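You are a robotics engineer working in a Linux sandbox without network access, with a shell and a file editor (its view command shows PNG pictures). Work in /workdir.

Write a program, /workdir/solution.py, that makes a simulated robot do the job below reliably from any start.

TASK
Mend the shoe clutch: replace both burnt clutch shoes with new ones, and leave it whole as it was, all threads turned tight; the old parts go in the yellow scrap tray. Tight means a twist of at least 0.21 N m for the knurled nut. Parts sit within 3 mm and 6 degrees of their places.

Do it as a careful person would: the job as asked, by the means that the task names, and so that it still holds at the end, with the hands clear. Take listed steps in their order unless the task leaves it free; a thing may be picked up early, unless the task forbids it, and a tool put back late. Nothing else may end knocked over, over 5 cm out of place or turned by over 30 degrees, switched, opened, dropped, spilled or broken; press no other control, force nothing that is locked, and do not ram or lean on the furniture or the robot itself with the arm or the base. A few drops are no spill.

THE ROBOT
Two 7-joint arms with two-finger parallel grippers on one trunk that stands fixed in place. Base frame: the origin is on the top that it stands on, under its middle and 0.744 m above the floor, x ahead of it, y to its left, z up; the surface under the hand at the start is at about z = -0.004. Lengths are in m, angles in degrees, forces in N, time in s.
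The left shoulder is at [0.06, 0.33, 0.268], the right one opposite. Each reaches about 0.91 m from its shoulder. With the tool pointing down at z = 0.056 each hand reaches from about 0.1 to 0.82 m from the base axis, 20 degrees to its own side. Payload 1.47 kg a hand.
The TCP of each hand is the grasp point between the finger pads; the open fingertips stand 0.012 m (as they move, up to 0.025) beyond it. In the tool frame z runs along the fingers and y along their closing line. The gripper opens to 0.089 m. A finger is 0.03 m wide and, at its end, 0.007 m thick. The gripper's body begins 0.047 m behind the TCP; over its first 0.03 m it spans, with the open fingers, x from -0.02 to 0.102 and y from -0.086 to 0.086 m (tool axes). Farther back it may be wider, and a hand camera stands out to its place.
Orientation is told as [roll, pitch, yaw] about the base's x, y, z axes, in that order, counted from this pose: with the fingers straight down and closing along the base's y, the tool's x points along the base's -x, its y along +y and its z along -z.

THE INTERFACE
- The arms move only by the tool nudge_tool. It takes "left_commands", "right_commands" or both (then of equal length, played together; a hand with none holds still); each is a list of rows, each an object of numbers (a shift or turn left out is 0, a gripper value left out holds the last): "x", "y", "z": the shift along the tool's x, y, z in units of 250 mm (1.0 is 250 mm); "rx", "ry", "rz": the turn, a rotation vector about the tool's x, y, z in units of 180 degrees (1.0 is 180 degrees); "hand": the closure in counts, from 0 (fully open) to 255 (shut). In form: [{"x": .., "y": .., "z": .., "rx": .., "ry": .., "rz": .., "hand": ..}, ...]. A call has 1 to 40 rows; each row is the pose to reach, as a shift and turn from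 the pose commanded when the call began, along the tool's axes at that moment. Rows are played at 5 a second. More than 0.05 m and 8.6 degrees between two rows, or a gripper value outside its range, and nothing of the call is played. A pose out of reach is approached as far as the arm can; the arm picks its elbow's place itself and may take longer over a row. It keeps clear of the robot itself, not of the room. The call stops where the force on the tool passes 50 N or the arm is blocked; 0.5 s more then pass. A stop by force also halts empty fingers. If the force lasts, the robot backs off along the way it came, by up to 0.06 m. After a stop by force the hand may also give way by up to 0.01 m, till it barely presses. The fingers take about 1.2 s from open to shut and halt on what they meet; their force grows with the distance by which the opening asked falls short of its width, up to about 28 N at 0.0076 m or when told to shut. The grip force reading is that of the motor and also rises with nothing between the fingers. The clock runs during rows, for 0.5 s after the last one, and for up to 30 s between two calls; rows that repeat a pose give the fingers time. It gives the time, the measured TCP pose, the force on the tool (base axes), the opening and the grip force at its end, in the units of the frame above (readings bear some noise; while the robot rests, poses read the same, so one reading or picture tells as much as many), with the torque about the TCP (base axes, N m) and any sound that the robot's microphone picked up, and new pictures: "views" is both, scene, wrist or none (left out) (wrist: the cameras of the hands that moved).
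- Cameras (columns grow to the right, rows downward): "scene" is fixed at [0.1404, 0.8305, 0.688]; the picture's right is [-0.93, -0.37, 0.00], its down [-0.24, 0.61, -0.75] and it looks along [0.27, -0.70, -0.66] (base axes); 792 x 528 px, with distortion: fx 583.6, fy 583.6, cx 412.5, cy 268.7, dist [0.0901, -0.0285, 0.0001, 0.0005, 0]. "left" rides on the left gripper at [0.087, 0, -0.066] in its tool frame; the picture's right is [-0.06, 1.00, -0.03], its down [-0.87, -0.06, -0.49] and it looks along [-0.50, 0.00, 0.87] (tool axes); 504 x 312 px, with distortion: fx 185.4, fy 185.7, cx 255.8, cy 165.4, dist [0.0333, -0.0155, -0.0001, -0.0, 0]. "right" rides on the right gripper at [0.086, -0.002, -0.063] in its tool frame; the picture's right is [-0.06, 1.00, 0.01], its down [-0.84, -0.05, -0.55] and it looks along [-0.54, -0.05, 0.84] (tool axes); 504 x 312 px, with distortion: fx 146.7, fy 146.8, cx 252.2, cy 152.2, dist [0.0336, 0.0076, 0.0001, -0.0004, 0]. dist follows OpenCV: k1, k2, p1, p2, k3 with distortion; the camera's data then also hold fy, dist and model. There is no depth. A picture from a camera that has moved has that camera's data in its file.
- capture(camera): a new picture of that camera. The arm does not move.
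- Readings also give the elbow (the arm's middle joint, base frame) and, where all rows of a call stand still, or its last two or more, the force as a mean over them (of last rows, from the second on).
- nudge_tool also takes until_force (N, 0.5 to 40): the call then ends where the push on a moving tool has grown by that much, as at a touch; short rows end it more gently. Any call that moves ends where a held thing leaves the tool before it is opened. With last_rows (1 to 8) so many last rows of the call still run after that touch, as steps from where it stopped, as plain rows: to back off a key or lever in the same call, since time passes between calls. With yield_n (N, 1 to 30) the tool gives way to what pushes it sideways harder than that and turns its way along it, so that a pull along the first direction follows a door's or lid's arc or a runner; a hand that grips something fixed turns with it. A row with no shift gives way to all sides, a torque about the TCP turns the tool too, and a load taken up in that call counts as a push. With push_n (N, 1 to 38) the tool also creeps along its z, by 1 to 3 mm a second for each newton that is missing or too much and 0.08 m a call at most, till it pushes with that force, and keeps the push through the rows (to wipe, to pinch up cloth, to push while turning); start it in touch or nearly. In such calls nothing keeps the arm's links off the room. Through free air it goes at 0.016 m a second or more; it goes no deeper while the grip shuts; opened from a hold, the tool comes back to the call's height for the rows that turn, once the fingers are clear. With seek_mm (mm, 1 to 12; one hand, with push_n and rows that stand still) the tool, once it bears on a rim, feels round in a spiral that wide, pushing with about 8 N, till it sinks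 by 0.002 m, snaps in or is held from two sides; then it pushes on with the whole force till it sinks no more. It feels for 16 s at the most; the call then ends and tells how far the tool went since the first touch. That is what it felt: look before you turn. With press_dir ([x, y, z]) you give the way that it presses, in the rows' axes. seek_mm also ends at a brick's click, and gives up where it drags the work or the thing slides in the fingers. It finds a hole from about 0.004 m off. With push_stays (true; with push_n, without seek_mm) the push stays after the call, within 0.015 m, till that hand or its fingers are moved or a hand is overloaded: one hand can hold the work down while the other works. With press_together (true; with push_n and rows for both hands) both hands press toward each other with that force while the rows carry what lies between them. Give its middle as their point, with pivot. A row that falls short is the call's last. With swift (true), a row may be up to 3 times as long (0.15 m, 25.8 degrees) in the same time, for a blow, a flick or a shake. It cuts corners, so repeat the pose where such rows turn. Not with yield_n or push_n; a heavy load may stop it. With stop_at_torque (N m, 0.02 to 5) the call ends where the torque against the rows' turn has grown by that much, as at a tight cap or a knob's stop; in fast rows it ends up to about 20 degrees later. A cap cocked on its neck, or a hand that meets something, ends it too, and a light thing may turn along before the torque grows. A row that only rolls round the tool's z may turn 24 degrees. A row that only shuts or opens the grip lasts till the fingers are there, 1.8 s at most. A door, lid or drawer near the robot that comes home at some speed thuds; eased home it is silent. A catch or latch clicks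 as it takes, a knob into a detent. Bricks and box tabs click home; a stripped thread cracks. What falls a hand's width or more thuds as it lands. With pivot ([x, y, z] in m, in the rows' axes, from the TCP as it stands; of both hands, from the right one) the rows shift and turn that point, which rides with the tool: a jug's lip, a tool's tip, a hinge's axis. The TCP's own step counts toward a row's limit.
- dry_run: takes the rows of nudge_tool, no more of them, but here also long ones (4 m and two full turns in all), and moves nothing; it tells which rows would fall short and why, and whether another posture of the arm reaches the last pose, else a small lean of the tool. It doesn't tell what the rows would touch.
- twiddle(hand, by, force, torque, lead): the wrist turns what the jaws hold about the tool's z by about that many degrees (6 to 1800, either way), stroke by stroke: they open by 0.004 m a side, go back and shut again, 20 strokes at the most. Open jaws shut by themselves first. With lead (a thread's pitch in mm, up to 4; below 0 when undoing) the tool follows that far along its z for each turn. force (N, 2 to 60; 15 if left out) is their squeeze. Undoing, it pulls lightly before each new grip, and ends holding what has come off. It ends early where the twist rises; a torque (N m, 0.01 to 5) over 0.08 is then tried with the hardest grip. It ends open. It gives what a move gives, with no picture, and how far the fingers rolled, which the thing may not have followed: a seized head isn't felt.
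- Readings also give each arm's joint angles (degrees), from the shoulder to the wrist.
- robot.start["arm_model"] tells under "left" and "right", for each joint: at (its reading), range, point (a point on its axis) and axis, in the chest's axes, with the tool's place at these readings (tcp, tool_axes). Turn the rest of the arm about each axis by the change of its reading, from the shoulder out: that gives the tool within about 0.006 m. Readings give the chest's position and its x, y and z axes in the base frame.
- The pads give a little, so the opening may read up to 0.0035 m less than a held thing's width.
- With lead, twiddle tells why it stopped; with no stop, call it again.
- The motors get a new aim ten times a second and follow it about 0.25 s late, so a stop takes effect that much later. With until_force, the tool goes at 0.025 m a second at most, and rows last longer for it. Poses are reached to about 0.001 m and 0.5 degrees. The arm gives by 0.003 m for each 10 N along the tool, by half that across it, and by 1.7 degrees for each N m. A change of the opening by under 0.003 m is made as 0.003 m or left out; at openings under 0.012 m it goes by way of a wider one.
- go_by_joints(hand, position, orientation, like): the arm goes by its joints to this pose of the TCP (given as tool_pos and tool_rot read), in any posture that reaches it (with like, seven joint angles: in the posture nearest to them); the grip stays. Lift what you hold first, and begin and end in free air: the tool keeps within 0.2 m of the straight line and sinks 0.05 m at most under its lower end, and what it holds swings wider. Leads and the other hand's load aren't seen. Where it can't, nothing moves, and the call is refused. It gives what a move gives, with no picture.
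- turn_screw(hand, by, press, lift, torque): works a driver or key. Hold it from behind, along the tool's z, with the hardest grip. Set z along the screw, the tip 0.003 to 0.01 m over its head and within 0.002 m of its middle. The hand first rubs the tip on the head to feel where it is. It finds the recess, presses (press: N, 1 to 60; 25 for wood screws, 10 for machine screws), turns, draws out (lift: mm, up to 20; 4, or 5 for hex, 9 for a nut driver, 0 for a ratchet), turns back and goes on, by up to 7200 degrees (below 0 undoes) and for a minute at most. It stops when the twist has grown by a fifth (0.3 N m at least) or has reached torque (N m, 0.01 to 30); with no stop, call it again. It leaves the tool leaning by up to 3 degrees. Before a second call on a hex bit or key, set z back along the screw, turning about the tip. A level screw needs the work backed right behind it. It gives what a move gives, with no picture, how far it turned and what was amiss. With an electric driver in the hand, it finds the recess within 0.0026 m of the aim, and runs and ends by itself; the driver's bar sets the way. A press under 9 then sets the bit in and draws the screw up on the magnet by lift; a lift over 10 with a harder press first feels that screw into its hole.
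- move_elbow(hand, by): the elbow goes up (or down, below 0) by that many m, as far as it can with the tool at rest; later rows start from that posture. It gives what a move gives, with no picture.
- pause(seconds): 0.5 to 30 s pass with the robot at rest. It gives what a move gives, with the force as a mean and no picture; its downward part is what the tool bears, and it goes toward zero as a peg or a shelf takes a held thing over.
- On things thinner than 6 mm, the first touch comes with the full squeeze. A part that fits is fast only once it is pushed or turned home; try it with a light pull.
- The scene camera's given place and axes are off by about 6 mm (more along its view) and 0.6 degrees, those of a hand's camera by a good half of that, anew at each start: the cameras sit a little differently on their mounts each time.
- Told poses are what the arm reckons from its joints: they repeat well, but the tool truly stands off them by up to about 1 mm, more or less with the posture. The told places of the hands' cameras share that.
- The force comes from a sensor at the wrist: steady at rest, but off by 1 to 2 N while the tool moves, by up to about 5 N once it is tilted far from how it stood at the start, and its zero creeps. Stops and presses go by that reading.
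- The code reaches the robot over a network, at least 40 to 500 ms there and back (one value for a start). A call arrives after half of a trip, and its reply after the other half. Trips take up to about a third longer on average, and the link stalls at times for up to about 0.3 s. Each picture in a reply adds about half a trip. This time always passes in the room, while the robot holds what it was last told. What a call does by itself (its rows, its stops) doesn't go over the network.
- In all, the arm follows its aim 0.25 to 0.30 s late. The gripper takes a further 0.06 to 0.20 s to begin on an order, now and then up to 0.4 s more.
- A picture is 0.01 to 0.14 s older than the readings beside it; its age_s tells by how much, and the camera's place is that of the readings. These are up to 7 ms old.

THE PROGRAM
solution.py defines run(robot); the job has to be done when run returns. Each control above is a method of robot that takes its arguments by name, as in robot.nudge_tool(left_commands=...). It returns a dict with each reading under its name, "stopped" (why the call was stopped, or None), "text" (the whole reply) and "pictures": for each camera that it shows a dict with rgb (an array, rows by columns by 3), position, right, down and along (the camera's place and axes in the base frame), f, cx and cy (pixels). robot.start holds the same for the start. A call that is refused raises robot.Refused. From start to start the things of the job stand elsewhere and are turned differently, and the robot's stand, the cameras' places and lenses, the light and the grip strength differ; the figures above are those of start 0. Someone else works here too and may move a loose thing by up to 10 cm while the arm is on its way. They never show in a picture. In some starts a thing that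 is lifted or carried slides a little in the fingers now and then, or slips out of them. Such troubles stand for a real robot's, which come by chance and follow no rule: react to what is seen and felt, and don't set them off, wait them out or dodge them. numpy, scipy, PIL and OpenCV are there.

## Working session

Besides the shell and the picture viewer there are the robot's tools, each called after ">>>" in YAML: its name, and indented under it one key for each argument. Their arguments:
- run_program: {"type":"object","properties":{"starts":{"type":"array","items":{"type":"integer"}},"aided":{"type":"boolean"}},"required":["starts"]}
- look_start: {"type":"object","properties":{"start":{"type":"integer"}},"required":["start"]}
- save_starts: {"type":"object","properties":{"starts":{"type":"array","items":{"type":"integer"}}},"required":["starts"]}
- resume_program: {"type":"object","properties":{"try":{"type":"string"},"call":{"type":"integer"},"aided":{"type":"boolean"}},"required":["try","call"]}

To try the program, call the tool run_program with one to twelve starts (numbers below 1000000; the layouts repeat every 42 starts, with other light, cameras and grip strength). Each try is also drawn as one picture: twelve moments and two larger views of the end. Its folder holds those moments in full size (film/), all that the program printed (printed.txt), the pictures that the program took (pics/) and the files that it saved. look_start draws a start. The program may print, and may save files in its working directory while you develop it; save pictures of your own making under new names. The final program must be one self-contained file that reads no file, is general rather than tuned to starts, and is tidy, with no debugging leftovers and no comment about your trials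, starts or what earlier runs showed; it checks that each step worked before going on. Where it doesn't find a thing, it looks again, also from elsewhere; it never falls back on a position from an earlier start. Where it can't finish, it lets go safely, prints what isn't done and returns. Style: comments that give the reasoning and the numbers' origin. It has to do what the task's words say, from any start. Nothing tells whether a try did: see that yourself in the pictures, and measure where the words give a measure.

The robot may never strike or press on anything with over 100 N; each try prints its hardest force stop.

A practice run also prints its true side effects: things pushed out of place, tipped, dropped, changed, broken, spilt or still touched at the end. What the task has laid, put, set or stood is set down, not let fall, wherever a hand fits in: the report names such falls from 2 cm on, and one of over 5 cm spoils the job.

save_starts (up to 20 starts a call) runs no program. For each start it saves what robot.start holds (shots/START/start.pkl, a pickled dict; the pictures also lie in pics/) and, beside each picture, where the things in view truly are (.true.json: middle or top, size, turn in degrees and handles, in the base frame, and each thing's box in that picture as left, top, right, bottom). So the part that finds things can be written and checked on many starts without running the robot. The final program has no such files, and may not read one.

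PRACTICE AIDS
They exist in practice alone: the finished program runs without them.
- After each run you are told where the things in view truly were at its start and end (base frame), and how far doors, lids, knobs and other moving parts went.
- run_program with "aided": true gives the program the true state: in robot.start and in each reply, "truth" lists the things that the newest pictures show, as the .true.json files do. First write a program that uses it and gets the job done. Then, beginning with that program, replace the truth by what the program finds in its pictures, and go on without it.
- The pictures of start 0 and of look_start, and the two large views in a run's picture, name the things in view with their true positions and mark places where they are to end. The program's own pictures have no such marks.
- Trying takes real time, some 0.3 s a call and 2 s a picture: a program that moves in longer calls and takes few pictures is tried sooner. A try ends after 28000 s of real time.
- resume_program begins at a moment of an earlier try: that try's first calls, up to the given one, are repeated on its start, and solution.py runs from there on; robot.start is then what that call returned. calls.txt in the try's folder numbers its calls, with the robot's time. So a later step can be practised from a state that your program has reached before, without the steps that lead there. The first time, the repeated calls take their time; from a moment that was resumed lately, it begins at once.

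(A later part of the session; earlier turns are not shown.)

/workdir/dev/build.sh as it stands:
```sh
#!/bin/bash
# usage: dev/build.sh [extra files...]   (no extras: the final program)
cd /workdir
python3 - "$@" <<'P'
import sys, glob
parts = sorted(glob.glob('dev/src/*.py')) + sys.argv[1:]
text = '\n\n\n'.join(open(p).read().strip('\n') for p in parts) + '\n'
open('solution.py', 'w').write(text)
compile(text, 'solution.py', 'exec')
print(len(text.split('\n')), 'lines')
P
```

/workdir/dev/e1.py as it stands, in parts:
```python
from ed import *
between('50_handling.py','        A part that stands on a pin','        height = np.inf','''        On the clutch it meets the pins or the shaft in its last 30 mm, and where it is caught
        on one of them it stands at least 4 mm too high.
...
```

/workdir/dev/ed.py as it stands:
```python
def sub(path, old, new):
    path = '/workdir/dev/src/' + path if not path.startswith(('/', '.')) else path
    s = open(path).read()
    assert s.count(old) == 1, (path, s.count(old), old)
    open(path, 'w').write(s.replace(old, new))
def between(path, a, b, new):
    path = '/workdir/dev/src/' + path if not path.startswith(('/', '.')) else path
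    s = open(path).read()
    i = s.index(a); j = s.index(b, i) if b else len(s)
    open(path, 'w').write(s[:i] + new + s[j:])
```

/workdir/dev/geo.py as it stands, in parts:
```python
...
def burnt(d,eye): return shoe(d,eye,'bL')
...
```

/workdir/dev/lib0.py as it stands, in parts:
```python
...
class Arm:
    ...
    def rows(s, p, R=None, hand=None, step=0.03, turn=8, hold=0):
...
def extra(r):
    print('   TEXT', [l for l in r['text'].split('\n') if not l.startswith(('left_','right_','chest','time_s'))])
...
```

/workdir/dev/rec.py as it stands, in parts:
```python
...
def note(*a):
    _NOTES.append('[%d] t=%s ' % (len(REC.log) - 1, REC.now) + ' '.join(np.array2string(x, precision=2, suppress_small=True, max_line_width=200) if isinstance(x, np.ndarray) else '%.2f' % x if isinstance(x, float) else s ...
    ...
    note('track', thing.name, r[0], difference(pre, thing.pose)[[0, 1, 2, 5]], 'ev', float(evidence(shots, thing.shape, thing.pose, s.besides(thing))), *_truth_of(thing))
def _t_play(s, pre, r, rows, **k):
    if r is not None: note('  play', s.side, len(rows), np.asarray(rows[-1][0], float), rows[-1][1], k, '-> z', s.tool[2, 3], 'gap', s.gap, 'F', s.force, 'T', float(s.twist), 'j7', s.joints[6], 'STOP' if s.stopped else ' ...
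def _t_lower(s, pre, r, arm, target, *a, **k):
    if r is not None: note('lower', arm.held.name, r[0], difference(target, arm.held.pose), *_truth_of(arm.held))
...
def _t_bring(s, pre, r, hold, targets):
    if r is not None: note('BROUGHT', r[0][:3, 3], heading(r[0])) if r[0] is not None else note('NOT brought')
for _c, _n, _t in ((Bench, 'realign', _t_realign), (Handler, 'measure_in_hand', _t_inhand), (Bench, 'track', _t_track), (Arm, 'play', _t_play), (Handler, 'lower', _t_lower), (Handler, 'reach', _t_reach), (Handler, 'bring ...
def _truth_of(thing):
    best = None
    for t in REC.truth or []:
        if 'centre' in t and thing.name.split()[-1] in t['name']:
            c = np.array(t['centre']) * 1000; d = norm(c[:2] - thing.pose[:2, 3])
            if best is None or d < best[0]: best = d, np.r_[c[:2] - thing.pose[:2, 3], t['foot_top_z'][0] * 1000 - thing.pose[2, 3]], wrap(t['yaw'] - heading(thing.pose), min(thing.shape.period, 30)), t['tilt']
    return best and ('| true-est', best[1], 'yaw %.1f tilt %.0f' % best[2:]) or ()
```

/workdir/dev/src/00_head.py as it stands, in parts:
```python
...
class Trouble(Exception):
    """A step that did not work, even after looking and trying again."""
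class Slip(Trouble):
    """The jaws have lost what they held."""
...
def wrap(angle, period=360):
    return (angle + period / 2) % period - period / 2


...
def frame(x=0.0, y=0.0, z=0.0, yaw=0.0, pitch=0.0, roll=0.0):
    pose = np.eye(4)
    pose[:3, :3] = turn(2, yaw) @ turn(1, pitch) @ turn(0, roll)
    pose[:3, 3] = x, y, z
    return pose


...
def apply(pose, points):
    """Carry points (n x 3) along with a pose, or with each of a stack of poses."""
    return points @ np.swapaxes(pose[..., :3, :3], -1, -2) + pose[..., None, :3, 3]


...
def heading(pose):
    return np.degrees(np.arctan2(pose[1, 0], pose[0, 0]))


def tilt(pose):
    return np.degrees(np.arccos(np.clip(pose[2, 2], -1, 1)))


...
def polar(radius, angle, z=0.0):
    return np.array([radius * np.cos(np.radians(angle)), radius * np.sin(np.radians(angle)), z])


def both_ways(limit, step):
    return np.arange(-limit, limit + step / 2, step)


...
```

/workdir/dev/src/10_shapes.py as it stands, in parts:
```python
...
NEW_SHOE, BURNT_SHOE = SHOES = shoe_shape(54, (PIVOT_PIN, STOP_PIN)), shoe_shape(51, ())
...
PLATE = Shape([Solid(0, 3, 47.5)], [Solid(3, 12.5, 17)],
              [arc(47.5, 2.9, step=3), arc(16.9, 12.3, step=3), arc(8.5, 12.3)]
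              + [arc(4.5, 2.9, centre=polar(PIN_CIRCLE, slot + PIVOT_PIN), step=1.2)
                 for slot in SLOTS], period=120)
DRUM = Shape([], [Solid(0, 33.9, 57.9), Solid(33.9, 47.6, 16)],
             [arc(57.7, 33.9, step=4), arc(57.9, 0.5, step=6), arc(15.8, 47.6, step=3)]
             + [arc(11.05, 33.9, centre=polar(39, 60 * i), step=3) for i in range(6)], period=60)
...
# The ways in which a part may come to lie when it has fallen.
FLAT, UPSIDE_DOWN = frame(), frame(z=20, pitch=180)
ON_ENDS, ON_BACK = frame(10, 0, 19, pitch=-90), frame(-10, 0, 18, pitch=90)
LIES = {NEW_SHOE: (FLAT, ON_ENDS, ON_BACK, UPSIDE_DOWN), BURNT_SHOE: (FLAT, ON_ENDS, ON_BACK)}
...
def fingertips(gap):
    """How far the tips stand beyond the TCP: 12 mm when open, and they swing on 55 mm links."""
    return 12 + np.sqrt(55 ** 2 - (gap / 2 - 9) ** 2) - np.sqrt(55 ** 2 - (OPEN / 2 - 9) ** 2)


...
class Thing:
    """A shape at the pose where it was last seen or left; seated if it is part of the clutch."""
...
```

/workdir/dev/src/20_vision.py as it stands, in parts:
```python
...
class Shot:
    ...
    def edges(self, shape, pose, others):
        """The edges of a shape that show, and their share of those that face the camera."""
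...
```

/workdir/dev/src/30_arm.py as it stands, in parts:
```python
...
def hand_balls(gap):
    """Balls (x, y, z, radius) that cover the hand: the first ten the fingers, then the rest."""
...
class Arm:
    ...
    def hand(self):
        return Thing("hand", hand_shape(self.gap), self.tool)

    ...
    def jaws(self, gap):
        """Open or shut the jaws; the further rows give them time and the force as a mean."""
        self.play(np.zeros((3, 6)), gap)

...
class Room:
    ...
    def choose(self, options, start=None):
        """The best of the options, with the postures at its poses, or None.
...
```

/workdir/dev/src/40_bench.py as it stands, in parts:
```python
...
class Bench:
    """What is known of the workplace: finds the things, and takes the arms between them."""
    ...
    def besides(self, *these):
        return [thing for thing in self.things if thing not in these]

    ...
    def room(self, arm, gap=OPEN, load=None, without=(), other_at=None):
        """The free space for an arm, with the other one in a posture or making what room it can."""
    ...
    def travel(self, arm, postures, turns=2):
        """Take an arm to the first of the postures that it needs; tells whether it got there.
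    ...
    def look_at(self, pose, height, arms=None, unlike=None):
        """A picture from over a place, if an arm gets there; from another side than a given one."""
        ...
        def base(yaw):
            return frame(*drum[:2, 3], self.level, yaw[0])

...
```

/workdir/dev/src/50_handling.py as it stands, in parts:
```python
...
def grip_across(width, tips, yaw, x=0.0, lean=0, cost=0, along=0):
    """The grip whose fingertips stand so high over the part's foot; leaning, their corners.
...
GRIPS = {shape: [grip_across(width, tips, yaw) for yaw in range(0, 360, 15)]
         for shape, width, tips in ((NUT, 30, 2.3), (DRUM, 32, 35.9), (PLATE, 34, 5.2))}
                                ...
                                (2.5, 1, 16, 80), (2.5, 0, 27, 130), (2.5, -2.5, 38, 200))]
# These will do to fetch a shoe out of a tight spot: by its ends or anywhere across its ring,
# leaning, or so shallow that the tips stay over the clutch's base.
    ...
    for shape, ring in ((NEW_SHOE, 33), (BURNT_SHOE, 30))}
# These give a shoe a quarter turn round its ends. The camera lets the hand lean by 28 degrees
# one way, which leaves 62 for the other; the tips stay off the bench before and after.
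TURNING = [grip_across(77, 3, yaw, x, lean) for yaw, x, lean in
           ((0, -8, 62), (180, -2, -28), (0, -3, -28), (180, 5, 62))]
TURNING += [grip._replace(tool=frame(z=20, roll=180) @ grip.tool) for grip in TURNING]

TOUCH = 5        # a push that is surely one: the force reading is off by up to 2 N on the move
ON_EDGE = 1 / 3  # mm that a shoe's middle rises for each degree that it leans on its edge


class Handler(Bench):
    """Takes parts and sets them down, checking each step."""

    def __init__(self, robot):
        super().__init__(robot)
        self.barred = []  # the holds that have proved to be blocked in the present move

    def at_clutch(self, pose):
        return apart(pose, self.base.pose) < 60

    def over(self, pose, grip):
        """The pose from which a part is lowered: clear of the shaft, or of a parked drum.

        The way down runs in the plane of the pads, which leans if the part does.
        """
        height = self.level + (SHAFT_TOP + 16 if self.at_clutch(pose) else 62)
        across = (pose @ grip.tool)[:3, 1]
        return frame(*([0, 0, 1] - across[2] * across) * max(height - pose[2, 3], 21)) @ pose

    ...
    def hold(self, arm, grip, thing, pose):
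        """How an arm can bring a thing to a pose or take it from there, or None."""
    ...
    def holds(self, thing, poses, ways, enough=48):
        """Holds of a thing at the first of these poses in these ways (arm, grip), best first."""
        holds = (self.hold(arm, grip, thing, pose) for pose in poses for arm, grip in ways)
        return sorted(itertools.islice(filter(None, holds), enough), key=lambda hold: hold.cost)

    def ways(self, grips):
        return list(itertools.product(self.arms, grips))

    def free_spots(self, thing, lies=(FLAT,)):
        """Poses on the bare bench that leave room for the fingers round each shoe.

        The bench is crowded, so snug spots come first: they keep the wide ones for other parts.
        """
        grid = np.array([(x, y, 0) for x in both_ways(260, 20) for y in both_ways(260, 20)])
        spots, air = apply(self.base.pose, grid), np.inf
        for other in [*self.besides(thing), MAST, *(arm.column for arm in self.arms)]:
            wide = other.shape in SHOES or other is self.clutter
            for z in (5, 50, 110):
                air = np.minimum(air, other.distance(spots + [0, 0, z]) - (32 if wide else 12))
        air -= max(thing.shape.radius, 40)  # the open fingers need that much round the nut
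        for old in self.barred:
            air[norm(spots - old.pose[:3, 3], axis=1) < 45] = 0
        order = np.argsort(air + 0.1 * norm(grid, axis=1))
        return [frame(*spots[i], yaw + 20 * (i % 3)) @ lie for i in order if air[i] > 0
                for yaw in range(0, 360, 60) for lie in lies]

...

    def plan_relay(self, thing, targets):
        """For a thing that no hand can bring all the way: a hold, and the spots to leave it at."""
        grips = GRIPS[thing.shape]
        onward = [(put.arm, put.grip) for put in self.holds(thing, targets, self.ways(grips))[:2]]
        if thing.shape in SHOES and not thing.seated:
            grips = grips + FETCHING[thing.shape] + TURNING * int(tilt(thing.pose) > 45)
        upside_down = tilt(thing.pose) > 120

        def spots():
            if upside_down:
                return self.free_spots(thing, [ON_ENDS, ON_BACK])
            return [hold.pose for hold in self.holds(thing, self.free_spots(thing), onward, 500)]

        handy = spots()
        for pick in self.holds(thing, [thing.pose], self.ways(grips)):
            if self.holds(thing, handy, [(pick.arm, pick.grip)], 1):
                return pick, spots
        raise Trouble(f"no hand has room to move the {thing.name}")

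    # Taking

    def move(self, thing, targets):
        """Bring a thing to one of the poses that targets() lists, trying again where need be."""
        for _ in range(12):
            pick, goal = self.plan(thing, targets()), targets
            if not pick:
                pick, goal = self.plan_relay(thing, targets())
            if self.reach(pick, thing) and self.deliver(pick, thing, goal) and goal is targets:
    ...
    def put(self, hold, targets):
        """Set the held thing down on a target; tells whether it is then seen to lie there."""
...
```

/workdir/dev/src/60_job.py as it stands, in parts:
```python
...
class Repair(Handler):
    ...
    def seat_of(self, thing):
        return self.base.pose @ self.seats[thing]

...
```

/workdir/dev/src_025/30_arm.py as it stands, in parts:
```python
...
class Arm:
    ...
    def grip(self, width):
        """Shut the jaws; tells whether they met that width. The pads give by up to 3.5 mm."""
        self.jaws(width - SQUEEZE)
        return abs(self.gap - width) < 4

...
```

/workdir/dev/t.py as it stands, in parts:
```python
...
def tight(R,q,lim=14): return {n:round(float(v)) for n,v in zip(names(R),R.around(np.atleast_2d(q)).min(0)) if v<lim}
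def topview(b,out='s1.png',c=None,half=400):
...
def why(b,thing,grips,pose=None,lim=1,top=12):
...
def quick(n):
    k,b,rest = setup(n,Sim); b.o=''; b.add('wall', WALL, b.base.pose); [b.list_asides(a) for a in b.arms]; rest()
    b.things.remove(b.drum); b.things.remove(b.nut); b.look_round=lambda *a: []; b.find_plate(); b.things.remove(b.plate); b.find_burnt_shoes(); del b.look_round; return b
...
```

View /workdir/dev/s1.png

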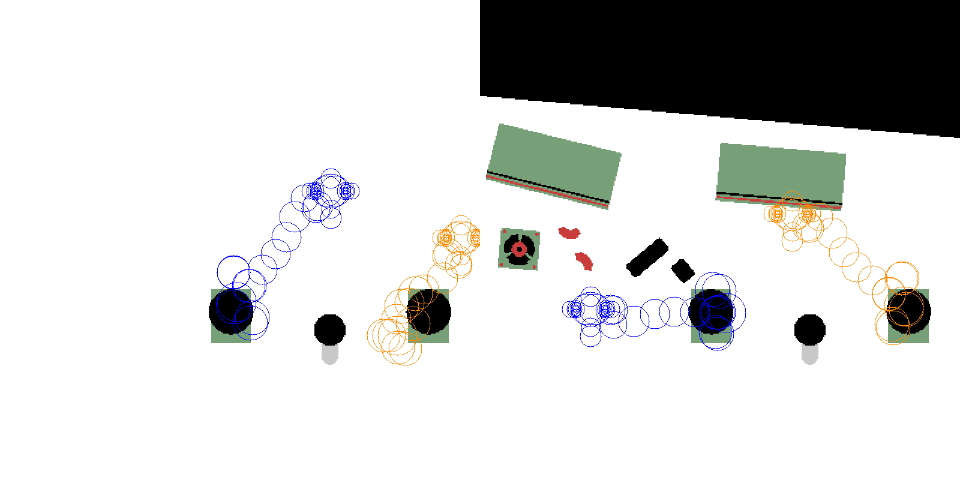

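```bash
cd /workdir/dev && cat > drop.py <<'E'
# ---- practice only: drop parts on purpose, to try the recovery ----
import pickle as _pk
_SH = {v: k for k, v in list(globals().items()) if isinstance(v, Shape)}
class _Drops: rng = None; left = {}; count = 0; shots = []
_bring = Handler.bring
def _dropping(s, hold, targets):
    arm, thing = hold.arm, hold.arm.held
    if _Drops.rng is None:
        _Drops.rng = np.random.default_rng(int(1e4 * abs(s.robot.start['left_tool_pos'][0] * 7 + s.robot.start['right_tool_pos'][1])) + SALT); _Drops.early = _Drops.rng.random() < EARLY
    rng = _Drops.rng; shoe = thing.shape in SHOES
    due = shoe or _Drops.early or any(x.seated for x in s.spares)
    if due and any(g is hold.grip for g in GRIPS[thing.shape]) and _Drops.left.setdefault(thing, COUNTS[thing.name]) > 0:
        for _ in range(12):
            r = rng.choice([rng.uniform(0, 8), rng.uniform(8, 70), rng.uniform(70, 150)], p=[.2, .2, .6]) if thing.shape in (DRUM, PLATE) else rng.uniform(25, 130)
            p = s.base.pose @ frame(*polar(r, rng.uniform(0, 360), 112 + 12 * shoe), rng.uniform(0, 360), shoe * rng.uniform(-35, 35), shoe * rng.uniform(-10, 10))
            c = s.room(arm, 88, (thing.shape, arm.in_hand)).choose([(0, [p @ inv(arm.in_hand)])], arm.joints)
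            if c and c.cost < 150 and s.travel(arm, c.postures):
                _Drops.left[thing] -= 1; arm.held = None; arm.jaws(hold.grip.opening); note('DROPPED', thing.name, r)
                raise Slip('x')
    return _bring(s, hold, targets)
Handler.bring = _dropping
_likeliest = Bench.likeliest
def _lk(s, shots, *a):
    _Drops.shots.append((shots, a[1:])); return _likeliest(s, shots, *a)
Bench.likeliest = _lk
_find = Bench.find_again
def _fa(s, thing):
    _Drops.shots = mine = []; t0 = _time.process_time()
    known = [(t.name, _SH.get(t.shape), t.pose, t.seated, t is thing) for t in s.things if t.shape in _SH]
    ok = _find(s, thing); cpu = _time.process_time() - t0
    first = mine[0][0][0]; extra = []
    for yaw in (90, -90):
        fake = type('S', (), dict(hand=Thing('h', None, first.hand.pose @ frame(yaw=yaw))))
        extra.append(s.look_at(mine[0][1][0], 200, unlike=fake))
    truth = list(REC.truth); s.robot.capture(camera='scene'); truth += REC.truth
    def slim(x): return dict(x.data), x.arm.camera_error, [(p.name, p.pose, (p.shape.centres, p.shape.radii) if isinstance(p.shape, Balls) else None) for p in x.robot_parts], x.arm.gap
    _pk.dump(dict(known=known, level=s.level, rounds=[([slim(x) for x in sh], a) for sh, a in mine], extra=[slim(x) for x in extra if x], truth=truth, found=thing.pose, ok=ok), open('drop_%02d.pkl' % _Drops.count, 'wb'))
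    note('FOUND', _Drops.count, thing.name, ok, len(mine), 'z %.0f tilt %.0f cpu %.0f' % (thing.pose[2, 3] - s.level, tilt(thing.pose), cpu), *_truth_of(thing, truth)); _Drops.count += 1
    return ok
Bench.find_again = _fa
_print = print
def print(*a):
    if 'Note: x' not in str(a[0]): _print(*a)
SALT, EARLY = 0, 0.3
COUNTS = {'nut': 2, 'drum': 2, 'side plate': 2, 'burnt shoe': 2, 'new shoe': 3}
E
python3 - <<'E'
from ed import *
f='./rec.py'
between(f,'def _t_play(','def _t_lower','''def _t_play(s, pre, r, rows, gap=None, **k):
    if r is not None: note('  play', s.side, len(rows), np.asarray(rows[-1], float), gap, k, '-> z', s.tool[2, 3], 'gap', s.gap, 'F', s.force, 'T', float(s.twist), 'j7', s.joints[6], 'STOP' if s.stopped else '')
''')
sub(f,"note('BROUGHT', r[0][:3, 3], heading(r[0]))","note('BROUGHT', r[0].pose[:3, 3], heading(r[0].pose), 'tilt', tilt(r[0].pose))")
between(f,'def _truth_of(','','''def _truth_of(thing, truth=None):
    best = None; e = thing.shape.edges[:, :3]; mid = apply(thing.pose, np.array([[0, 0, e[:, 2].max() / 2]]))[0]; foot = apply(thing.pose, e)[:, 2].min() if tilt(thing.pose) > 3 else thing.pose[2, 3]
    for t in truth or REC.truth or []:
        if 'centre' in t and thing.name.split()[-1] in t['name'] and ('burnt' in t['name']) == ('burnt' in thing.name):
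            c = np.array(t['centre']) * 1000; d = norm(c - mid)
            if best is None or d < best[0]: best = d, np.r_[c[:2] - mid[:2], t['foot_top_z'][0] * 1000 - foot], wrap(t['yaw'] - heading(thing.pose), min(thing.shape.period, 30)), t['tilt']
    return best and ('| true-est', best[1], 'yaw %.1f tilt %.0f' % best[2:]) or ()
''')
E
cat > x2.py <<'E'
from t import *
for g in TURNING:
    b=hand_balls(86); c=apply(g.tool,b[:,:3]); line_=apply(inv(g.tool),np.array([[-4.8,0,z] for z in range(21)])); cov=(line_[:,2]<fingertips(77)-1)&(np.abs(line_[:,0])<15)
    print([(round(tilt(l@g.tool)),round(float((apply(l,c)[:,2]-b[:,3]).min()),1)) for l in LIES[NEW_SHOE] if tilt(l@g.tool)>110],cov.sum(), round(fingertips(77)-line_[:,2].min()))
rng=np.random.default_rng(0)
for n in (1,3,5,9):
  for lie in (UPSIDE_DOWN,ON_BACK):
    b=quick(n); b.things=b.besides(*b.burnt); t=b.spares[0]; t.pose=t.pose@frame(yaw=rng.uniform(0,360))@lie; t0=time.time()
    try: b.move(t,lambda:[b.seat_of(b.burnt[0])])
    except Trouble as e: b.o+=str(e)
    print(n,b.o,'%.0f s'%(time.time()-t0))
E
python3 x2.py
```

```text
[(118, 5.6), (152, 8.1)] 8 5
[(152, 7.2), (118, 6.4)] 8 7
[(152, 7.2), (118, 10.4)] 10 10
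[(118, 5.6), (152, 10.1)] 16 10
[(152, 8.1), (118, 5.6)] 8 5
[(118, 6.4), (152, 7.2)] 8 7
[(118, 10.4), (152, 7.2)] 10 10
[(152, 10.1), (118, 5.6)] 16 10
1 nR83>p no hand has room to move the new shoe 3 s
1 nR110>p nR62>C  4 s
3 nL92>p no hand has room to move the new shoe 2 s
3 nL66>p nR57>C  4 s
5 nL83>p no hand has room to move the new shoe 5 s
5 no hand has room to move the new shoe 2 s
9 nR58>p nR87>p nR99>C  5 s
9 nR46>p nR99>C  4 s
```

```bash
cd /workdir/dev && python3 - <<'E'
from ed import *
f='50_handling.py'
sub('10_shapes.py','frame(z=20, pitch=180)','frame(z=20, roll=180)')
between(f,'# These will do to fetch a shoe','TOUCH = 5','''# These give a shoe a quarter turn round its ends. The camera lets the hand lean by 28 degrees
# one way, which leaves 62 for the other; the tips stay off the bench before and after.
TURNING = [grip_across(77, 1.5, yaw, x, lean) for yaw, x, lean in
           ((0, -10, 62), (180, -3.5, -28), (0, -3, -28), (180, 5, 62))]


def when_lying(lie, grips):
    """The grips that take a part lying that way from the same sides as these take a flat one."""
    return [grip._replace(tool=inv(lie) @ grip.tool) for grip in grips]


def fetching_grips(shoe):
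    """All grips that will do to fetch a shoe out of a tight spot, however it lies.

    They take it by its ends, across its ring or by its faces: leaning, or so shallow that the
    tips stay over the clutch's base.
    """
    ring = 33 if shoe is NEW_SHOE else 30
    places = [(77, 0, -2, 0), (77, 0, -11, 0)] + [(ring, 90, ring / 2 - 14, a) for a in both_ways(24, 12)]
    slants = [(3, lean) for lean in both_ways(36, 9)] + [(13, lean) for lean in both_ways(8, 8)]
    flat = GRIPS[shoe] + TURNING + [
        grip_across(width, tips, yaw + half, x, lean, 8 * tips + 2 * abs(lean) + abs(along), along)
        for width, yaw, x, along in places for half in (0, 180) for tips, lean in slants]
    faces = [grip_across(20, 12, yaw, 0, lean, abs(lean)) for yaw in (90, 270) for lean in both_ways(24, 12)]
    return flat + when_lying(UPSIDE_DOWN, flat) + when_lying(ON_ENDS, faces) + when_lying(ON_BACK, faces)


''')
between(f,'    def plan_relay','    # Taking','''    def plan_relay(self, thing, targets):
        """For a thing that no hand can bring all the way: a hold, and the spots to leave it at.

        From those spots it can be taken to a target or, if it lies wrongly, be turned onward.
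        """
        grips = GRIPS[thing.shape]
        stages = [(FLAT, [(put.arm, put.grip) for put in self.holds(thing, targets, self.ways(grips))[:2]])]
        if thing.shape in SHOES and not thing.seated:
            grips = fetching_grips(thing.shape)
            stages += [(ON_ENDS, self.ways(TURNING[:2])), (ON_BACK, self.ways(TURNING[2:])),
                       (UPSIDE_DOWN, self.ways(when_lying(UPSIDE_DOWN, TURNING)))]

        def spots(lie, onward):
            return [hold.pose for hold in self.holds(thing, self.free_spots(thing, lie), onward, 500)]

        picks = self.holds(thing, [thing.pose], self.ways(grips), None)
        for lie, onward in stages:
            handy = spots(lie, onward)
            for pick in picks:
                balls = hand_balls(pick.grip.opening)
                if (apply(lie @ pick.grip.tool, balls[:, :3])[:, 2] > balls[:, 3]).all() and (
                        self.holds(thing, handy, [(pick.arm, pick.grip)], 1)):
                    return pick, functools.partial(spots, lie, onward)
        raise Trouble(f"no hand has room to move the {thing.name}")

''')
sub(f,'def free_spots(self, thing, lies=(FLAT,)):','def free_spots(self, thing, lie=FLAT):')
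sub(f,''' for lie in lies]''',''']''')
E
python3 x2.py
```

```text
[(118, 4.1), (152, 6.1)] 13 7
[(152, 5.7), (118, 4.9)] 10 10
[(152, 5.7), (118, 10.4)] 12 11
[(118, 4.1), (152, 10.1)] 18 11
1 nL104>p nL480>C  10 s
1 nR127>p nR42>C  21 s
3 nL98>p nR117>p nR61>C  67 s
3 nL67>p nR57>C  4 s
5 nL79>p nR131>p nR74>C  34 s
5 nL40>p nL48>p nR77>C  17 s
9 nR62>p nL457>C  12 s
9 nR46>p nR99>C  4 s
```

```bash
cd /workdir
dev/build.sh dev/drop.py dev/rec.py && python3 -m pyflakes solution.py 2>/dev/null | head
```

```text
2050 lines
```

>>> run_program:
  starts: [1,3,5,7,14,18,20,21,28,29,34,36]
  aided: true

```text
start 1: the program ran to its end; ended at 577 s after 250 calls; force stops 0; side effects: sc burnt was dropped, not set down; picture: runs/026_start1/film.png
truly, at the start (base frame, m): side plate middle [0.279, 0.164, 0.057], turned -146.0 degrees; clutch drum middle [0.28, 0.164, 0.055], turned -146.0 degrees; relined clutch shoe middle [0.188, 0.063, 0.006], turned 48.0 degrees; relined clutch shoe middle [0.165, -0.001, 0.006], turned 54.0 degrees; relined clutch shoe middle [0.26, 0.193, 0.04], turned 124.0 degrees; knurled nut middle [0.28, 0.164, 0.086], turned -146.0 degrees; yellow scrap tray top [0.506, 0.355, 0.0], turned -135.0 degrees; leaflet middle [0.466, -0.033, 0.129], turned -150.0 degrees; yellow scrap tray middle [0.506, 0.355, 0.01], turned -135.0 degrees
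truly, at the end (base frame, m): side plate middle [0.352, 0.307, 0.003], turned -50.0 degrees; clutch drum middle [0.502, 0.191, 0.02], turned 100.0 degrees; relined clutch shoe middle [0.188, 0.063, 0.006], turned 48.0 degrees; relined clutch shoe middle [0.165, -0.001, 0.006], turned 54.0 degrees; relined clutch shoe middle [0.26, 0.193, 0.04], turned 124.0 degrees; knurled nut middle [0.402, 0.197, 0.003], turned -21.0 degrees; burnt clutch shoe middle [0.432, 0.08, 0.006], turned -90.0 degrees; burnt clutch shoe middle [0.313, 0.166, 0.04], turned 4.0 degrees; yellow scrap tray top [0.506, 0.355, 0.0], turned -135.0 degrees; leaflet middle [0.469, -0.038, 0.129], turned -150.0 degrees; yellow scrap tray middle [0.506, 0.355, 0.01], turned -135.0 degrees
~~~~~~^^^^^^^^^^^^^^^^^^^^^^^^^^^^^^^^^^^^^^^^^^^^^^^^^^^^^^^^^^^^^^^^^^^^^
  File "solution.py", line 627, in search
    np.add.at(pattern, (cells[:, 1], cells[:, 0]),
    ~~~~~~~~~^^^^^^^^^^^^^^^^^^^^^^^^^^^^^^^^^^^^^
              doubled(edges[:, 3:] @ turn(2, yaw + 90).T))
              ^^^^^^^^^^^^^^^^^^^^^^^^^^^^^^^^^^^^^^^^^^^^
IndexError: index 55 is out of bounds for axis 1 with size 55

start 3: the program ran to its end; ended at 383 s after 172 calls; force stops 0; side effects: sc burnt was dropped, not set down; picture: runs/026_start3/film.png
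truly, at the start (base frame, m): side plate middle [0.2, 0.172, 0.051], turned -143.0 degrees; clutch drum middle [0.201, 0.172, 0.049], turned -143.0 degrees; relined clutch shoe middle [0.254, 0.289, 0.0], turned 65.0 degrees; relined clutch shoe middle [0.121, 0.105, 0.0], turned 34.0 degrees; knurled nut middle [0.201, 0.172, 0.08], turned -143.0 degrees; yellow scrap tray top [0.441, 0.373, -0.006], turned -155.0 degrees; leaflet middle [0.422, -0.015, 0.123], turned -140.0 degrees; yellow scrap tray middle [0.441, 0.373, 0.004], turned -155.0 degrees
truly, at the end (base frame, m): side plate middle [0.008, 0.128, -0.003], turned -110.0 degrees; clutch drum middle [0.361, 0.192, 0.014], turned 180.0 degrees; relined clutch shoe middle [0.254, 0.289, 0.0], turned 65.0 degrees; relined clutch shoe middle [0.122, 0.105, 0.0], turned 34.0 degrees; relined clutch shoe middle [0.18, 0.2, 0.034], turned 127.0 degrees; knurled nut middle [0.321, 0.112, -0.003], turned -101.0 degrees; burnt clutch shoe middle [0.188, 0.141, 0.034], turned -113.0 degrees; burnt clutch shoe middle [0.169, 0.008, 0.0], turned 78.0 degrees; yellow scrap tray top [0.441, 0.373, -0.006], turned -155.0 degrees; leaflet middle [0.422, -0.015, 0.123], turned -140.0 degrees; yellow scrap tray middle [0.441, 0.373, 0.004], turned -155.0 degrees
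~~~~~~^^^^^^^^^^^^^^^^^^^^^^^^^^^^^^^^^^^^^^^^^^^^^^^^^^^^^^^^^^^^^^^^^^^^^
  File "solution.py", line 627, in search
    np.add.at(pattern, (cells[:, 1], cells[:, 0]),
    ~~~~~~~~~^^^^^^^^^^^^^^^^^^^^^^^^^^^^^^^^^^^^^
              doubled(edges[:, 3:] @ turn(2, yaw + 90).T))
              ^^^^^^^^^^^^^^^^^^^^^^^^^^^^^^^^^^^^^^^^^^^^
IndexError: index 55 is out of bounds for axis 1 with size 55

start 5: the program ran to its end; ended at 795 s after 354 calls; force stops 0; side effects: none; picture: runs/026_start5/film.png
truly, at the start (base frame, m): side plate middle [0.293, 0.115, 0.053], turned -99.0 degrees; clutch drum middle [0.293, 0.115, 0.051], turned -99.0 degrees; relined clutch shoe middle [0.119, -0.071, 0.002], turned -144.0 degrees; relined clutch shoe middle [0.212, -0.071, 0.002], turned 155.0 degrees; knurled nut middle [0.293, 0.115, 0.082], turned -99.0 degrees; burnt clutch shoe middle [0.314, 0.141, 0.036], turned 51.0 degrees; yellow scrap tray top [0.308, 0.399, -0.004], turned -114.0 degrees; leaflet middle [0.54, 0.121, 0.125], turned -100.0 degrees; yellow scrap tray middle [0.308, 0.399, 0.006], turned -114.0 degrees; wheel hood middle [0.219, -0.273, 0.064], turned -136.0 degrees
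truly, at the end (base frame, m): 
Stopped: the drum could not be moved. Not done: take off the drum, find the side plate, take off the side plate, find the burnt shoes, lay the burnt shoes in the tray, fit the new shoes, put back the side plate, put back the drum, tighten the nut.

start 7: the program ran to its end; ended at 354 s after 157 calls; force stops 0; side effects: sc burnt was dropped, not set down; picture: runs/026_start7/film.png
truly, at the start (base frame, m): side plate middle [0.3, 0.121, 0.052], turned -101.0 degrees; clutch drum middle [0.301, 0.122, 0.05], turned -101.0 degrees; relined clutch shoe middle [0.294, -0.047, 0.001], turned -172.0 degrees; relined clutch shoe middle [0.168, 0.001, 0.001], turned -18.0 degrees; relined clutch shoe middle [0.267, 0.128, 0.035], turned 169.0 degrees; knurled nut middle [0.301, 0.122, 0.081], turned -101.0 degrees; burnt clutch shoe middle [0.323, 0.147, 0.035], turned 49.0 degrees; yellow scrap tray top [0.354, 0.428, -0.005], turned -112.0 degrees; leaflet middle [0.496, 0.076, 0.124], turned -94.0 degrees; yellow scrap tray middle [0.354, 0.428, 0.005], turned -112.0 degrees; wheel hood middle [0.258, -0.309, 0.063], turned -106.0 degrees
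truly, at the end (base frame, m): side plate middle [0.113, 0.097, -0.002], turned -70.0 degrees; clutch drum middle [0.289, 0.266, 0.015], turned -120.0 degrees; relined clutch shoe middle [0.294, -0.047, 0.001], turned -172.0 degrees; relined clutch shoe middle [0.168, 0.001, 0.001], turned -18.0 degrees; relined clutch shoe middle [0.267, 0.128, 0.035], turned 169.0 degrees; knurled nut middle [0.192, 0.184, -0.002], turned 20.0 degrees; burnt clutch shoe middle [0.312, 0.09, 0.035], turned -71.0 degrees; burnt clutch shoe middle [0.349, -0.089, 0.001], turned -26.0 degrees; yellow scrap tray top [0.354, 0.428, -0.005], turned -112.0 degrees; leaflet middle [0.501, 0.076, 0.124], turned -93.0 degrees; wheel hood middle [0.258, -0.309, 0.063], turned -106.0 degrees; yellow scrap tray middle [0.354, 0.428, 0.005], turned -112.0 degrees
~~~~~~^^^^^^^^^^^^^^^^^^^^^^^^^^^^^^^^^^^^^^^^^^^^^^^^^^^^^^^^^^^^^^^^^^^^^
  File "solution.py", line 627, in search
    np.add.at(pattern, (cells[:, 1], cells[:, 0]),
    ~~~~~~~~~^^^^^^^^^^^^^^^^^^^^^^^^^^^^^^^^^^^^^
              doubled(edges[:, 3:] @ turn(2, yaw + 90).T))
              ^^^^^^^^^^^^^^^^^^^^^^^^^^^^^^^^^^^^^^^^^^^^
IndexError: index 55 is out of bounds for axis 1 with size 55

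start 14: the program ran to its end; ended at 361 s after 163 calls; force stops 0; side effects: sc burnt was dropped, not set down; picture: runs/026_start14/film.png
truly, at the start (base frame, m): side plate middle [0.267, 0.199, 0.059], turned -92.0 degrees; clutch drum middle [0.268, 0.199, 0.058], turned -92.0 degrees; relined clutch shoe middle [0.321, -0.012, 0.008], turned 172.0 degrees; relined clutch shoe middle [0.429, 0.205, 0.008], turned -160.0 degrees; relined clutch shoe middle [0.233, 0.201, 0.042], turned 178.0 degrees; knurled nut middle [0.268, 0.199, 0.088], turned -92.0 degrees; burnt clutch shoe middle [0.286, 0.228, 0.042], turned 58.0 degrees; yellow scrap tray top [0.263, 0.48, 0.002], turned -104.0 degrees; leaflet middle [0.567, 0.114, 0.131], turned -92.0 degrees; yellow scrap tray middle [0.263, 0.48, 0.012], turned -104.0 degrees; wheel hood middle [0.265, -0.257, 0.07], turned -104.0 degrees
truly, at the end (base frame, m): side plate middle [0.403, 0.095, 0.005], turned -90.0 degrees; clutch drum middle [0.083, 0.108, 0.022], turned -40.0 degrees; relined clutch shoe middle [0.321, -0.012, 0.008], turned 172.0 degrees; relined clutch shoe middle [0.429, 0.205, 0.008], turned -160.0 degrees; relined clutch shoe middle [0.233, 0.201, 0.042], turned 178.0 degrees; knurled nut middle [0.253, 0.321, 0.005], turned -19.0 degrees; burnt clutch shoe middle [0.283, 0.17, 0.042], turned -62.0 degrees; burnt clutch shoe middle [0.134, 0.049, 0.018], turned 148.0 degrees; yellow scrap tray top [0.263, 0.48, 0.002], turned -104.0 degrees; leaflet middle [0.567, 0.114, 0.131], turned -92.0 degrees; yellow scrap tray middle [0.263, 0.48, 0.012], turned -104.0 degrees
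~~~~~~^^^^^^^^^^^^^^^^^^^^^^^^^^^^^^^^^^^^^^^^^^^^^^^^^^^^^^^^^^^^^^^^^^^^^
  File "solution.py", line 627, in search
    np.add.at(pattern, (cells[:, 1], cells[:, 0]),
    ~~~~~~~~~^^^^^^^^^^^^^^^^^^^^^^^^^^^^^^^^^^^^^
              doubled(edges[:, 3:] @ turn(2, yaw + 90).T))
              ^^^^^^^^^^^^^^^^^^^^^^^^^^^^^^^^^^^^^^^^^^^^
IndexError: index 55 is out of bounds for axis 1 with size 55

start 18: the program ran to its end; ended at 510 s after 220 calls; force stops 0; side effects: none; picture: runs/026_start18/film.png
truly, at the start (base frame, m): side plate middle [0.258, 0.198, 0.052], turned -80.0 degrees; clutch drum middle [0.259, 0.199, 0.051], turned -80.0 degrees; relined clutch shoe middle [0.314, 0.021, 0.002], turned -41.0 degrees; relined clutch shoe middle [0.151, -0.108, 0.002], turned 179.0 degrees; knurled nut middle [0.259, 0.199, 0.081], turned -80.0 degrees; burnt clutch shoe middle [0.27, 0.23, 0.036], turned 70.0 degrees; yellow scrap tray top [0.178, 0.478, -0.004], turned -68.0 degrees; leaflet middle [0.549, 0.228, 0.125], turned -67.0 degrees; yellow scrap tray middle [0.178, 0.478, 0.006], turned -68.0 degrees; wheel hood middle [0.319, -0.283, 0.064], turned -70.0 degrees
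truly, at the end (base frame, m): side plate middle [0.175, 0.231, 0.025], turned -133.0 degrees; clutch drum middle [0.417, -0.016, 0.016], turned -160.0 degrees; relined clutch shoe middle [0.314, 0.021, 0.002], turned -41.0 degrees; relined clutch shoe middle [0.151, -0.108, 0.002], turned 179.0 degrees; relined clutch shoe middle [0.224, 0.193, 0.036], turned -171.0 degrees; knurled nut middle [0.258, 0.321, -0.002], turned -42.0 degrees; burnt clutch shoe middle [0.28, 0.173, 0.036], turned -50.0 degrees; burnt clutch shoe middle [0.27, 0.23, 0.036], turned 71.0 degrees; yellow scrap tray top [0.178, 0.478, -0.004], turned -68.0 degrees; leaflet middle [0.549, 0.228, 0.125], turned -67.0 degrees; yellow scrap tray middle [0.178, 0.478, 0.006], turned -68.0 degrees
Stopped: no hand has room to move the side plate. Not done: take off the side plate, find the burnt shoes, lay the burnt shoes in the tray, fit the new shoes, put back the side plate, put back the drum, tighten the nut.

start 20: the program ran to its end; ended at 464 s after 211 calls; force stops 0; side effects: none; picture: runs/026_start20/film.png
truly, at the start (base frame, m): side plate middle [0.282, 0.144, 0.06], turned -145.0 degrees; clutch drum middle [0.283, 0.144, 0.058], turned -145.0 degrees; relined clutch shoe middle [0.157, 0.089, 0.009], turned -51.0 degrees; relined clutch shoe middle [0.212, -0.016, 0.009], turned 37.0 degrees; relined clutch shoe middle [0.263, 0.172, 0.043], turned 125.0 degrees; knurled nut middle [0.283, 0.144, 0.089], turned -145.0 degrees; burnt clutch shoe middle [0.316, 0.146, 0.043], turned 5.0 degrees; yellow scrap tray top [0.506, 0.324, 0.003], turned -163.0 degrees; leaflet middle [0.549, -0.007, 0.132], turned -154.0 degrees; yellow scrap tray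 middle [0.506, 0.324, 0.013], turned -163.0 degrees
truly, at the end (base frame, m): side plate middle [0.439, 0.131, 0.006], turned -170.0 degrees; clutch drum middle [0.347, 0.334, 0.023], turned -100.0 degrees; relined clutch shoe middle [0.157, 0.089, 0.009], turned -51.0 degrees; relined clutch shoe middle [0.212, -0.016, 0.009], turned 37.0 degrees; relined clutch shoe middle [0.263, 0.172, 0.043], turned 125.0 degrees; knurled nut middle [0.381, 0.213, 0.006], turned -37.0 degrees; burnt clutch shoe middle [0.027, 0.204, 0.009], turned 122.0 degrees; burnt clutch shoe middle [0.316, 0.146, 0.043], turned 5.0 degrees; yellow scrap tray top [0.506, 0.324, 0.003], turned -163.0 degrees; yellow scrap tray middle [0.506, 0.324, 0.013], turned -163.0 degrees; leaflet middle [0.549, -0.007, 0.132], turned -154.0 degrees
Note: the nut slipped out of the fingers; looking for it.
Note: the drum slipped out of the fingers; looking for it.
~~~~~~^^^^^^^^^^^^^^^^^^^^^^^^^^^^^^^^^^^^^^^^^^^^^^^^^^^^^^^^^^^^^^^^^^^^^
  File "solution.py", line 627, in search
    np.add.at(pattern, (cells[:, 1], cells[:, 0]),
    ~~~~~~~~~^^^^^^^^^^^^^^^^^^^^^^^^^^^^^^^^^^^^^
              doubled(edges[:, 3:] @ turn(2, yaw + 90).T))
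              ^^^^^^^^^^^^^^^^^^^^^^^^^^^^^^^^^^^^^^^^^^^^
IndexError: index 55 is out of bounds for axis 1 with size 55

start 21: the program ran to its end; ended at 359 s after 156 calls; force stops 0; side effects: sc burnt was dropped, not set down; picture: runs/026_start21/film.png
truly, at the start (base frame, m): side plate middle [0.262, 0.115, 0.056], turned -93.0 degrees; clutch drum middle [0.262, 0.115, 0.055], turned -93.0 degrees; relined clutch shoe middle [0.174, -0.087, 0.006], turned 168.0 degrees; relined clutch shoe middle [0.258, -0.094, 0.006], turned -100.0 degrees; knurled nut middle [0.262, 0.115, 0.085], turned -93.0 degrees; burnt clutch shoe middle [0.277, 0.085, 0.04], turned -63.0 degrees; burnt clutch shoe middle [0.281, 0.143, 0.04], turned 57.0 degrees; yellow scrap tray top [0.256, 0.433, 0.0], turned -108.0 degrees; leaflet middle [0.544, 0.03, 0.129], turned -78.0 degrees; yellow scrap tray middle [0.256, 0.433, 0.01], turned -108.0 degrees; wheel hood middle [0.282, -0.301, 0.068], turned -119.0 degrees
truly, at the end (base frame, m): side plate middle [0.355, -0.009, 0.002], turned -110.0 degrees; clutch drum middle [0.119, 0.063, 0.02], turned -140.0 degrees; relined clutch shoe middle [0.174, -0.087, 0.006], turned 168.0 degrees; relined clutch shoe middle [0.258, -0.094, 0.006], turned -100.0 degrees; relined clutch shoe middle [0.227, 0.117, 0.04], turned 177.0 degrees; knurled nut middle [0.309, 0.232, 0.002], turned 41.0 degrees; burnt clutch shoe middle [0.194, 0.221, 0.006], turned 21.0 degrees; burnt clutch shoe middle [0.281, 0.143, 0.04], turned 57.0 degrees; yellow scrap tray top [0.256, 0.433, 0.0], turned -108.0 degrees; yellow scrap tray middle [0.256, 0.433, 0.01], turned -108.0 degrees; leaflet middle [0.544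, 0.03, 0.129], turned -78.0 degrees; wheel hood middle [0.282, -0.301, 0.068], turned -119.0 degrees
~~~~~~^^^^^^^^^^^^^^^^^^^^^^^^^^^^^^^^^^^^^^^^^^^^^^^^^^^^^^^^^^^^^^^^^^^^^
  File "solution.py", line 627, in search
    np.add.at(pattern, (cells[:, 1], cells[:, 0]),
    ~~~~~~~~~^^^^^^^^^^^^^^^^^^^^^^^^^^^^^^^^^^^^^
              doubled(edges[:, 3:] @ turn(2, yaw + 90).T))
              ^^^^^^^^^^^^^^^^^^^^^^^^^^^^^^^^^^^^^^^^^^^^
IndexError: index 55 is out of bounds for axis 1 with size 55

start 28: the program ran to its end; ended at 520 s after 228 calls; force stops 0; side effects: none; picture: runs/026_start28/film.png
truly, at the start (base frame, m): side plate middle [0.281, 0.209, 0.055], turned -140.0 degrees; clutch drum middle [0.281, 0.209, 0.054], turned -140.0 degrees; relined clutch shoe middle [0.033, 0.123, 0.004], turned -77.0 degrees; relined clutch shoe middle [0.137, 0.205, 0.004], turned -56.0 degrees; relined clutch shoe middle [0.259, 0.235, 0.038], turned 130.0 degrees; knurled nut middle [0.281, 0.209, 0.084], turned -140.0 degrees; yellow scrap tray top [0.49, 0.437, -0.002], turned -140.0 degrees; leaflet middle [0.338, 0.0, 0.127], turned -146.0 degrees; yellow scrap tray middle [0.49, 0.437, 0.008], turned -140.0 degrees
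truly, at the end (base frame, m): side plate middle [0.306, 0.122, 0.027], turned 44.0 degrees; clutch drum middle [0.4, 0.284, 0.018], turned 120.0 degrees; relined clutch shoe middle [0.033, 0.123, 0.004], turned -77.0 degrees; relined clutch shoe middle [0.137, 0.205, 0.004], turned -56.0 degrees; relined clutch shoe middle [0.259, 0.235, 0.038], turned 130.0 degrees; knurled nut middle [0.219, 0.313, 0.001], turned -104.0 degrees; burnt clutch shoe middle [0.269, 0.177, 0.038], turned -109.0 degrees; burnt clutch shoe middle [0.314, 0.215, 0.038], turned 10.0 degrees; yellow scrap tray top [0.49, 0.437, -0.002], turned -140.0 degrees; leaflet middle [0.342, -0.008, 0.127], turned -148.0 degrees; yellow scrap tray middle [0.49, 0.437, 0.008], turned -140.0 degrees
Stopped: no hand has room to move the side plate. Not done: take off the side plate, find the burnt shoes, lay the burnt shoes in the tray, fit the new shoes, put back the side plate, put back the drum, tighten the nut.

start 29: the program ran to its end; ended at 342 s after 156 calls; force stops 0; side effects: sc burnt was dropped, not set down; picture: runs/026_start29/film.png
truly, at the start (base frame, m): side plate middle [0.325, 0.212, 0.054], turned -102.0 degrees; clutch drum middle [0.326, 0.212, 0.053], turned -102.0 degrees; relined clutch shoe middle [0.197, 0.127, 0.003], turned 42.0 degrees; relined clutch shoe middle [0.307, -0.026, 0.003], turned 139.0 degrees; knurled nut middle [0.326, 0.212, 0.083], turned -102.0 degrees; burnt clutch shoe middle [0.348, 0.237, 0.037], turned 48.0 degrees; yellow scrap tray top [0.355, 0.519, -0.003], turned -112.0 degrees; leaflet middle [0.601, 0.037, 0.126], turned -104.0 degrees; yellow scrap tray middle [0.355, 0.519, 0.007], turned -112.0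 degrees
truly, at the end (base frame, m): side plate middle [0.422, 0.09, 0.0], turned -130.0 degrees; clutch drum middle [0.474, 0.242, 0.017], turned -120.0 degrees; relined clutch shoe middle [0.197, 0.127, 0.003], turned 42.0 degrees; relined clutch shoe middle [0.307, -0.026, 0.003], turned 139.0 degrees; relined clutch shoe middle [0.291, 0.219, 0.037], turned 168.0 degrees; knurled nut middle [0.35, 0.33, 0.0], turned 12.0 degrees; burnt clutch shoe middle [0.336, 0.18, 0.037], turned -72.0 degrees; burnt clutch shoe middle [0.366, 0.305, 0.01], turned 124.0 degrees; yellow scrap tray top [0.355, 0.519, -0.003], turned -112.0 degrees; yellow scrap tray middle [0.355, 0.519, 0.007], turned -112.0 degrees; leaflet middle [0.601, 0.037, 0.126], turned -104.0 degrees
~~~~~~^^^^^^^^^^^^^^^^^^^^^^^^^^^^^^^^^^^^^^^^^^^^^^^^^^^^^^^^^^^^^^^^^^^^^
  File "solution.py", line 627, in search
    np.add.at(pattern, (cells[:, 1], cells[:, 0]),
    ~~~~~~~~~^^^^^^^^^^^^^^^^^^^^^^^^^^^^^^^^^^^^^
              doubled(edges[:, 3:] @ turn(2, yaw + 90).T))
              ^^^^^^^^^^^^^^^^^^^^^^^^^^^^^^^^^^^^^^^^^^^^
IndexError: index 55 is out of bounds for axis 1 with size 55

start 34: the program ran to its end; ended at 333 s after 153 calls; force stops 0; side effects: none; picture: runs/026_start34/film.png
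truly, at the start (base frame, m): side plate middle [0.271, 0.175, 0.054], turned -87.0 degrees; clutch drum middle [0.272, 0.176, 0.053], turned -87.0 degrees; relined clutch shoe middle [0.247, 0.05, 0.004], turned -162.0 degrees; relined clutch shoe middle [0.138, 0.158, 0.004], turned -55.0 degrees; knurled nut middle [0.272, 0.176, 0.083], turned -87.0 degrees; burnt clutch shoe middle [0.287, 0.206, 0.038], turned 63.0 degrees; yellow scrap tray top [0.222, 0.478, -0.002], turned -87.0 degrees; leaflet middle [0.515, 0.167, 0.126], turned -89.0 degrees; wheel hood middle [0.297, -0.241, 0.065], turned -69.0 degrees; yellow scrap tray middle [0.222, 0.478, 0.008], turned -87.0 degrees
truly, at the end (base frame, m): side plate middle [0.271, 0.176, 0.054], turned -86.0 degrees; clutch drum middle [0.272, 0.176, 0.053], turned -27.0 degrees; relined clutch shoe middle [0.247, 0.05, 0.004], turned -162.0 degrees; relined clutch shoe middle [0.138, 0.158, 0.004], turned -55.0 degrees; relined clutch shoe middle [0.237, 0.174, 0.038], turned -176.0 degrees; knurled nut middle [0.345, 0.3, 0.0], turned 8.0 degrees; burnt clutch shoe middle [0.29, 0.148, 0.038], turned -57.0 degrees; burnt clutch shoe middle [0.287, 0.206, 0.038], turned 63.0 degrees; yellow scrap tray top [0.222, 0.478, -0.002], turned -87.0 degrees; wheel hood middle [0.297, -0.241, 0.065], turned -69.0 degrees; leaflet middle [0.515, 0.167, 0.126], turned -89.0 degrees; peg holder middle [0.374, -0.271, 0.011], turned -69.0 degrees; tool rest middle [0.394, -0.322, 0.033], turned -69.0 degrees
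~~~~~~^^^^^^^^^^^^^^^^^^^^^^^^^^^^^^^^^^^^^^^^^^^^^^^^^^^^^^^^^^^^^^^^^^^^^
  File "solution.py", line 627, in search
    np.add.at(pattern, (cells[:, 1], cells[:, 0]),
    ~~~~~~~~~^^^^^^^^^^^^^^^^^^^^^^^^^^^^^^^^^^^^^
              doubled(edges[:, 3:] @ turn(2, yaw + 90).T))
              ^^^^^^^^^^^^^^^^^^^^^^^^^^^^^^^^^^^^^^^^^^^^
IndexError: index 55 is out of bounds for axis 1 with size 55

start 36: the program ran to its end; ended at 363 s after 155 calls; force stops 0; side effects: none; picture: runs/026_start36/film.png
truly, at the start (base frame, m): side plate middle [0.229, 0.153, 0.056], turned -89.0 degrees; clutch drum middle [0.23, 0.153, 0.055], turned -89.0 degrees; relined clutch shoe middle [0.24, -0.109, 0.006], turned 109.0 degrees; relined clutch shoe middle [0.165, 0.014, 0.006], turned 61.0 degrees; knurled nut middle [0.23, 0.153, 0.085], turned -89.0 degrees; burnt clutch shoe middle [0.247, 0.124, 0.04], turned -59.0 degrees; burnt clutch shoe middle [0.246, 0.182, 0.04], turned 61.0 degrees; yellow scrap tray top [0.195, 0.458, 0.0], turned -100.0 degrees; leaflet middle [0.511, 0.184, 0.128], turned -80.0 degrees; yellow scrap tray middle [0.195, 0.458, 0.01], turned -100.0 degrees
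truly, at the end (base frame, m): 
Stopped: no hand has room to move the drum. Not done: take off the drum, find the side plate, take off the side plate, find the burnt shoes, lay the burnt shoes in the tray, fit the new shoes, put back the side plate, put back the drum, tighten the nut.
```

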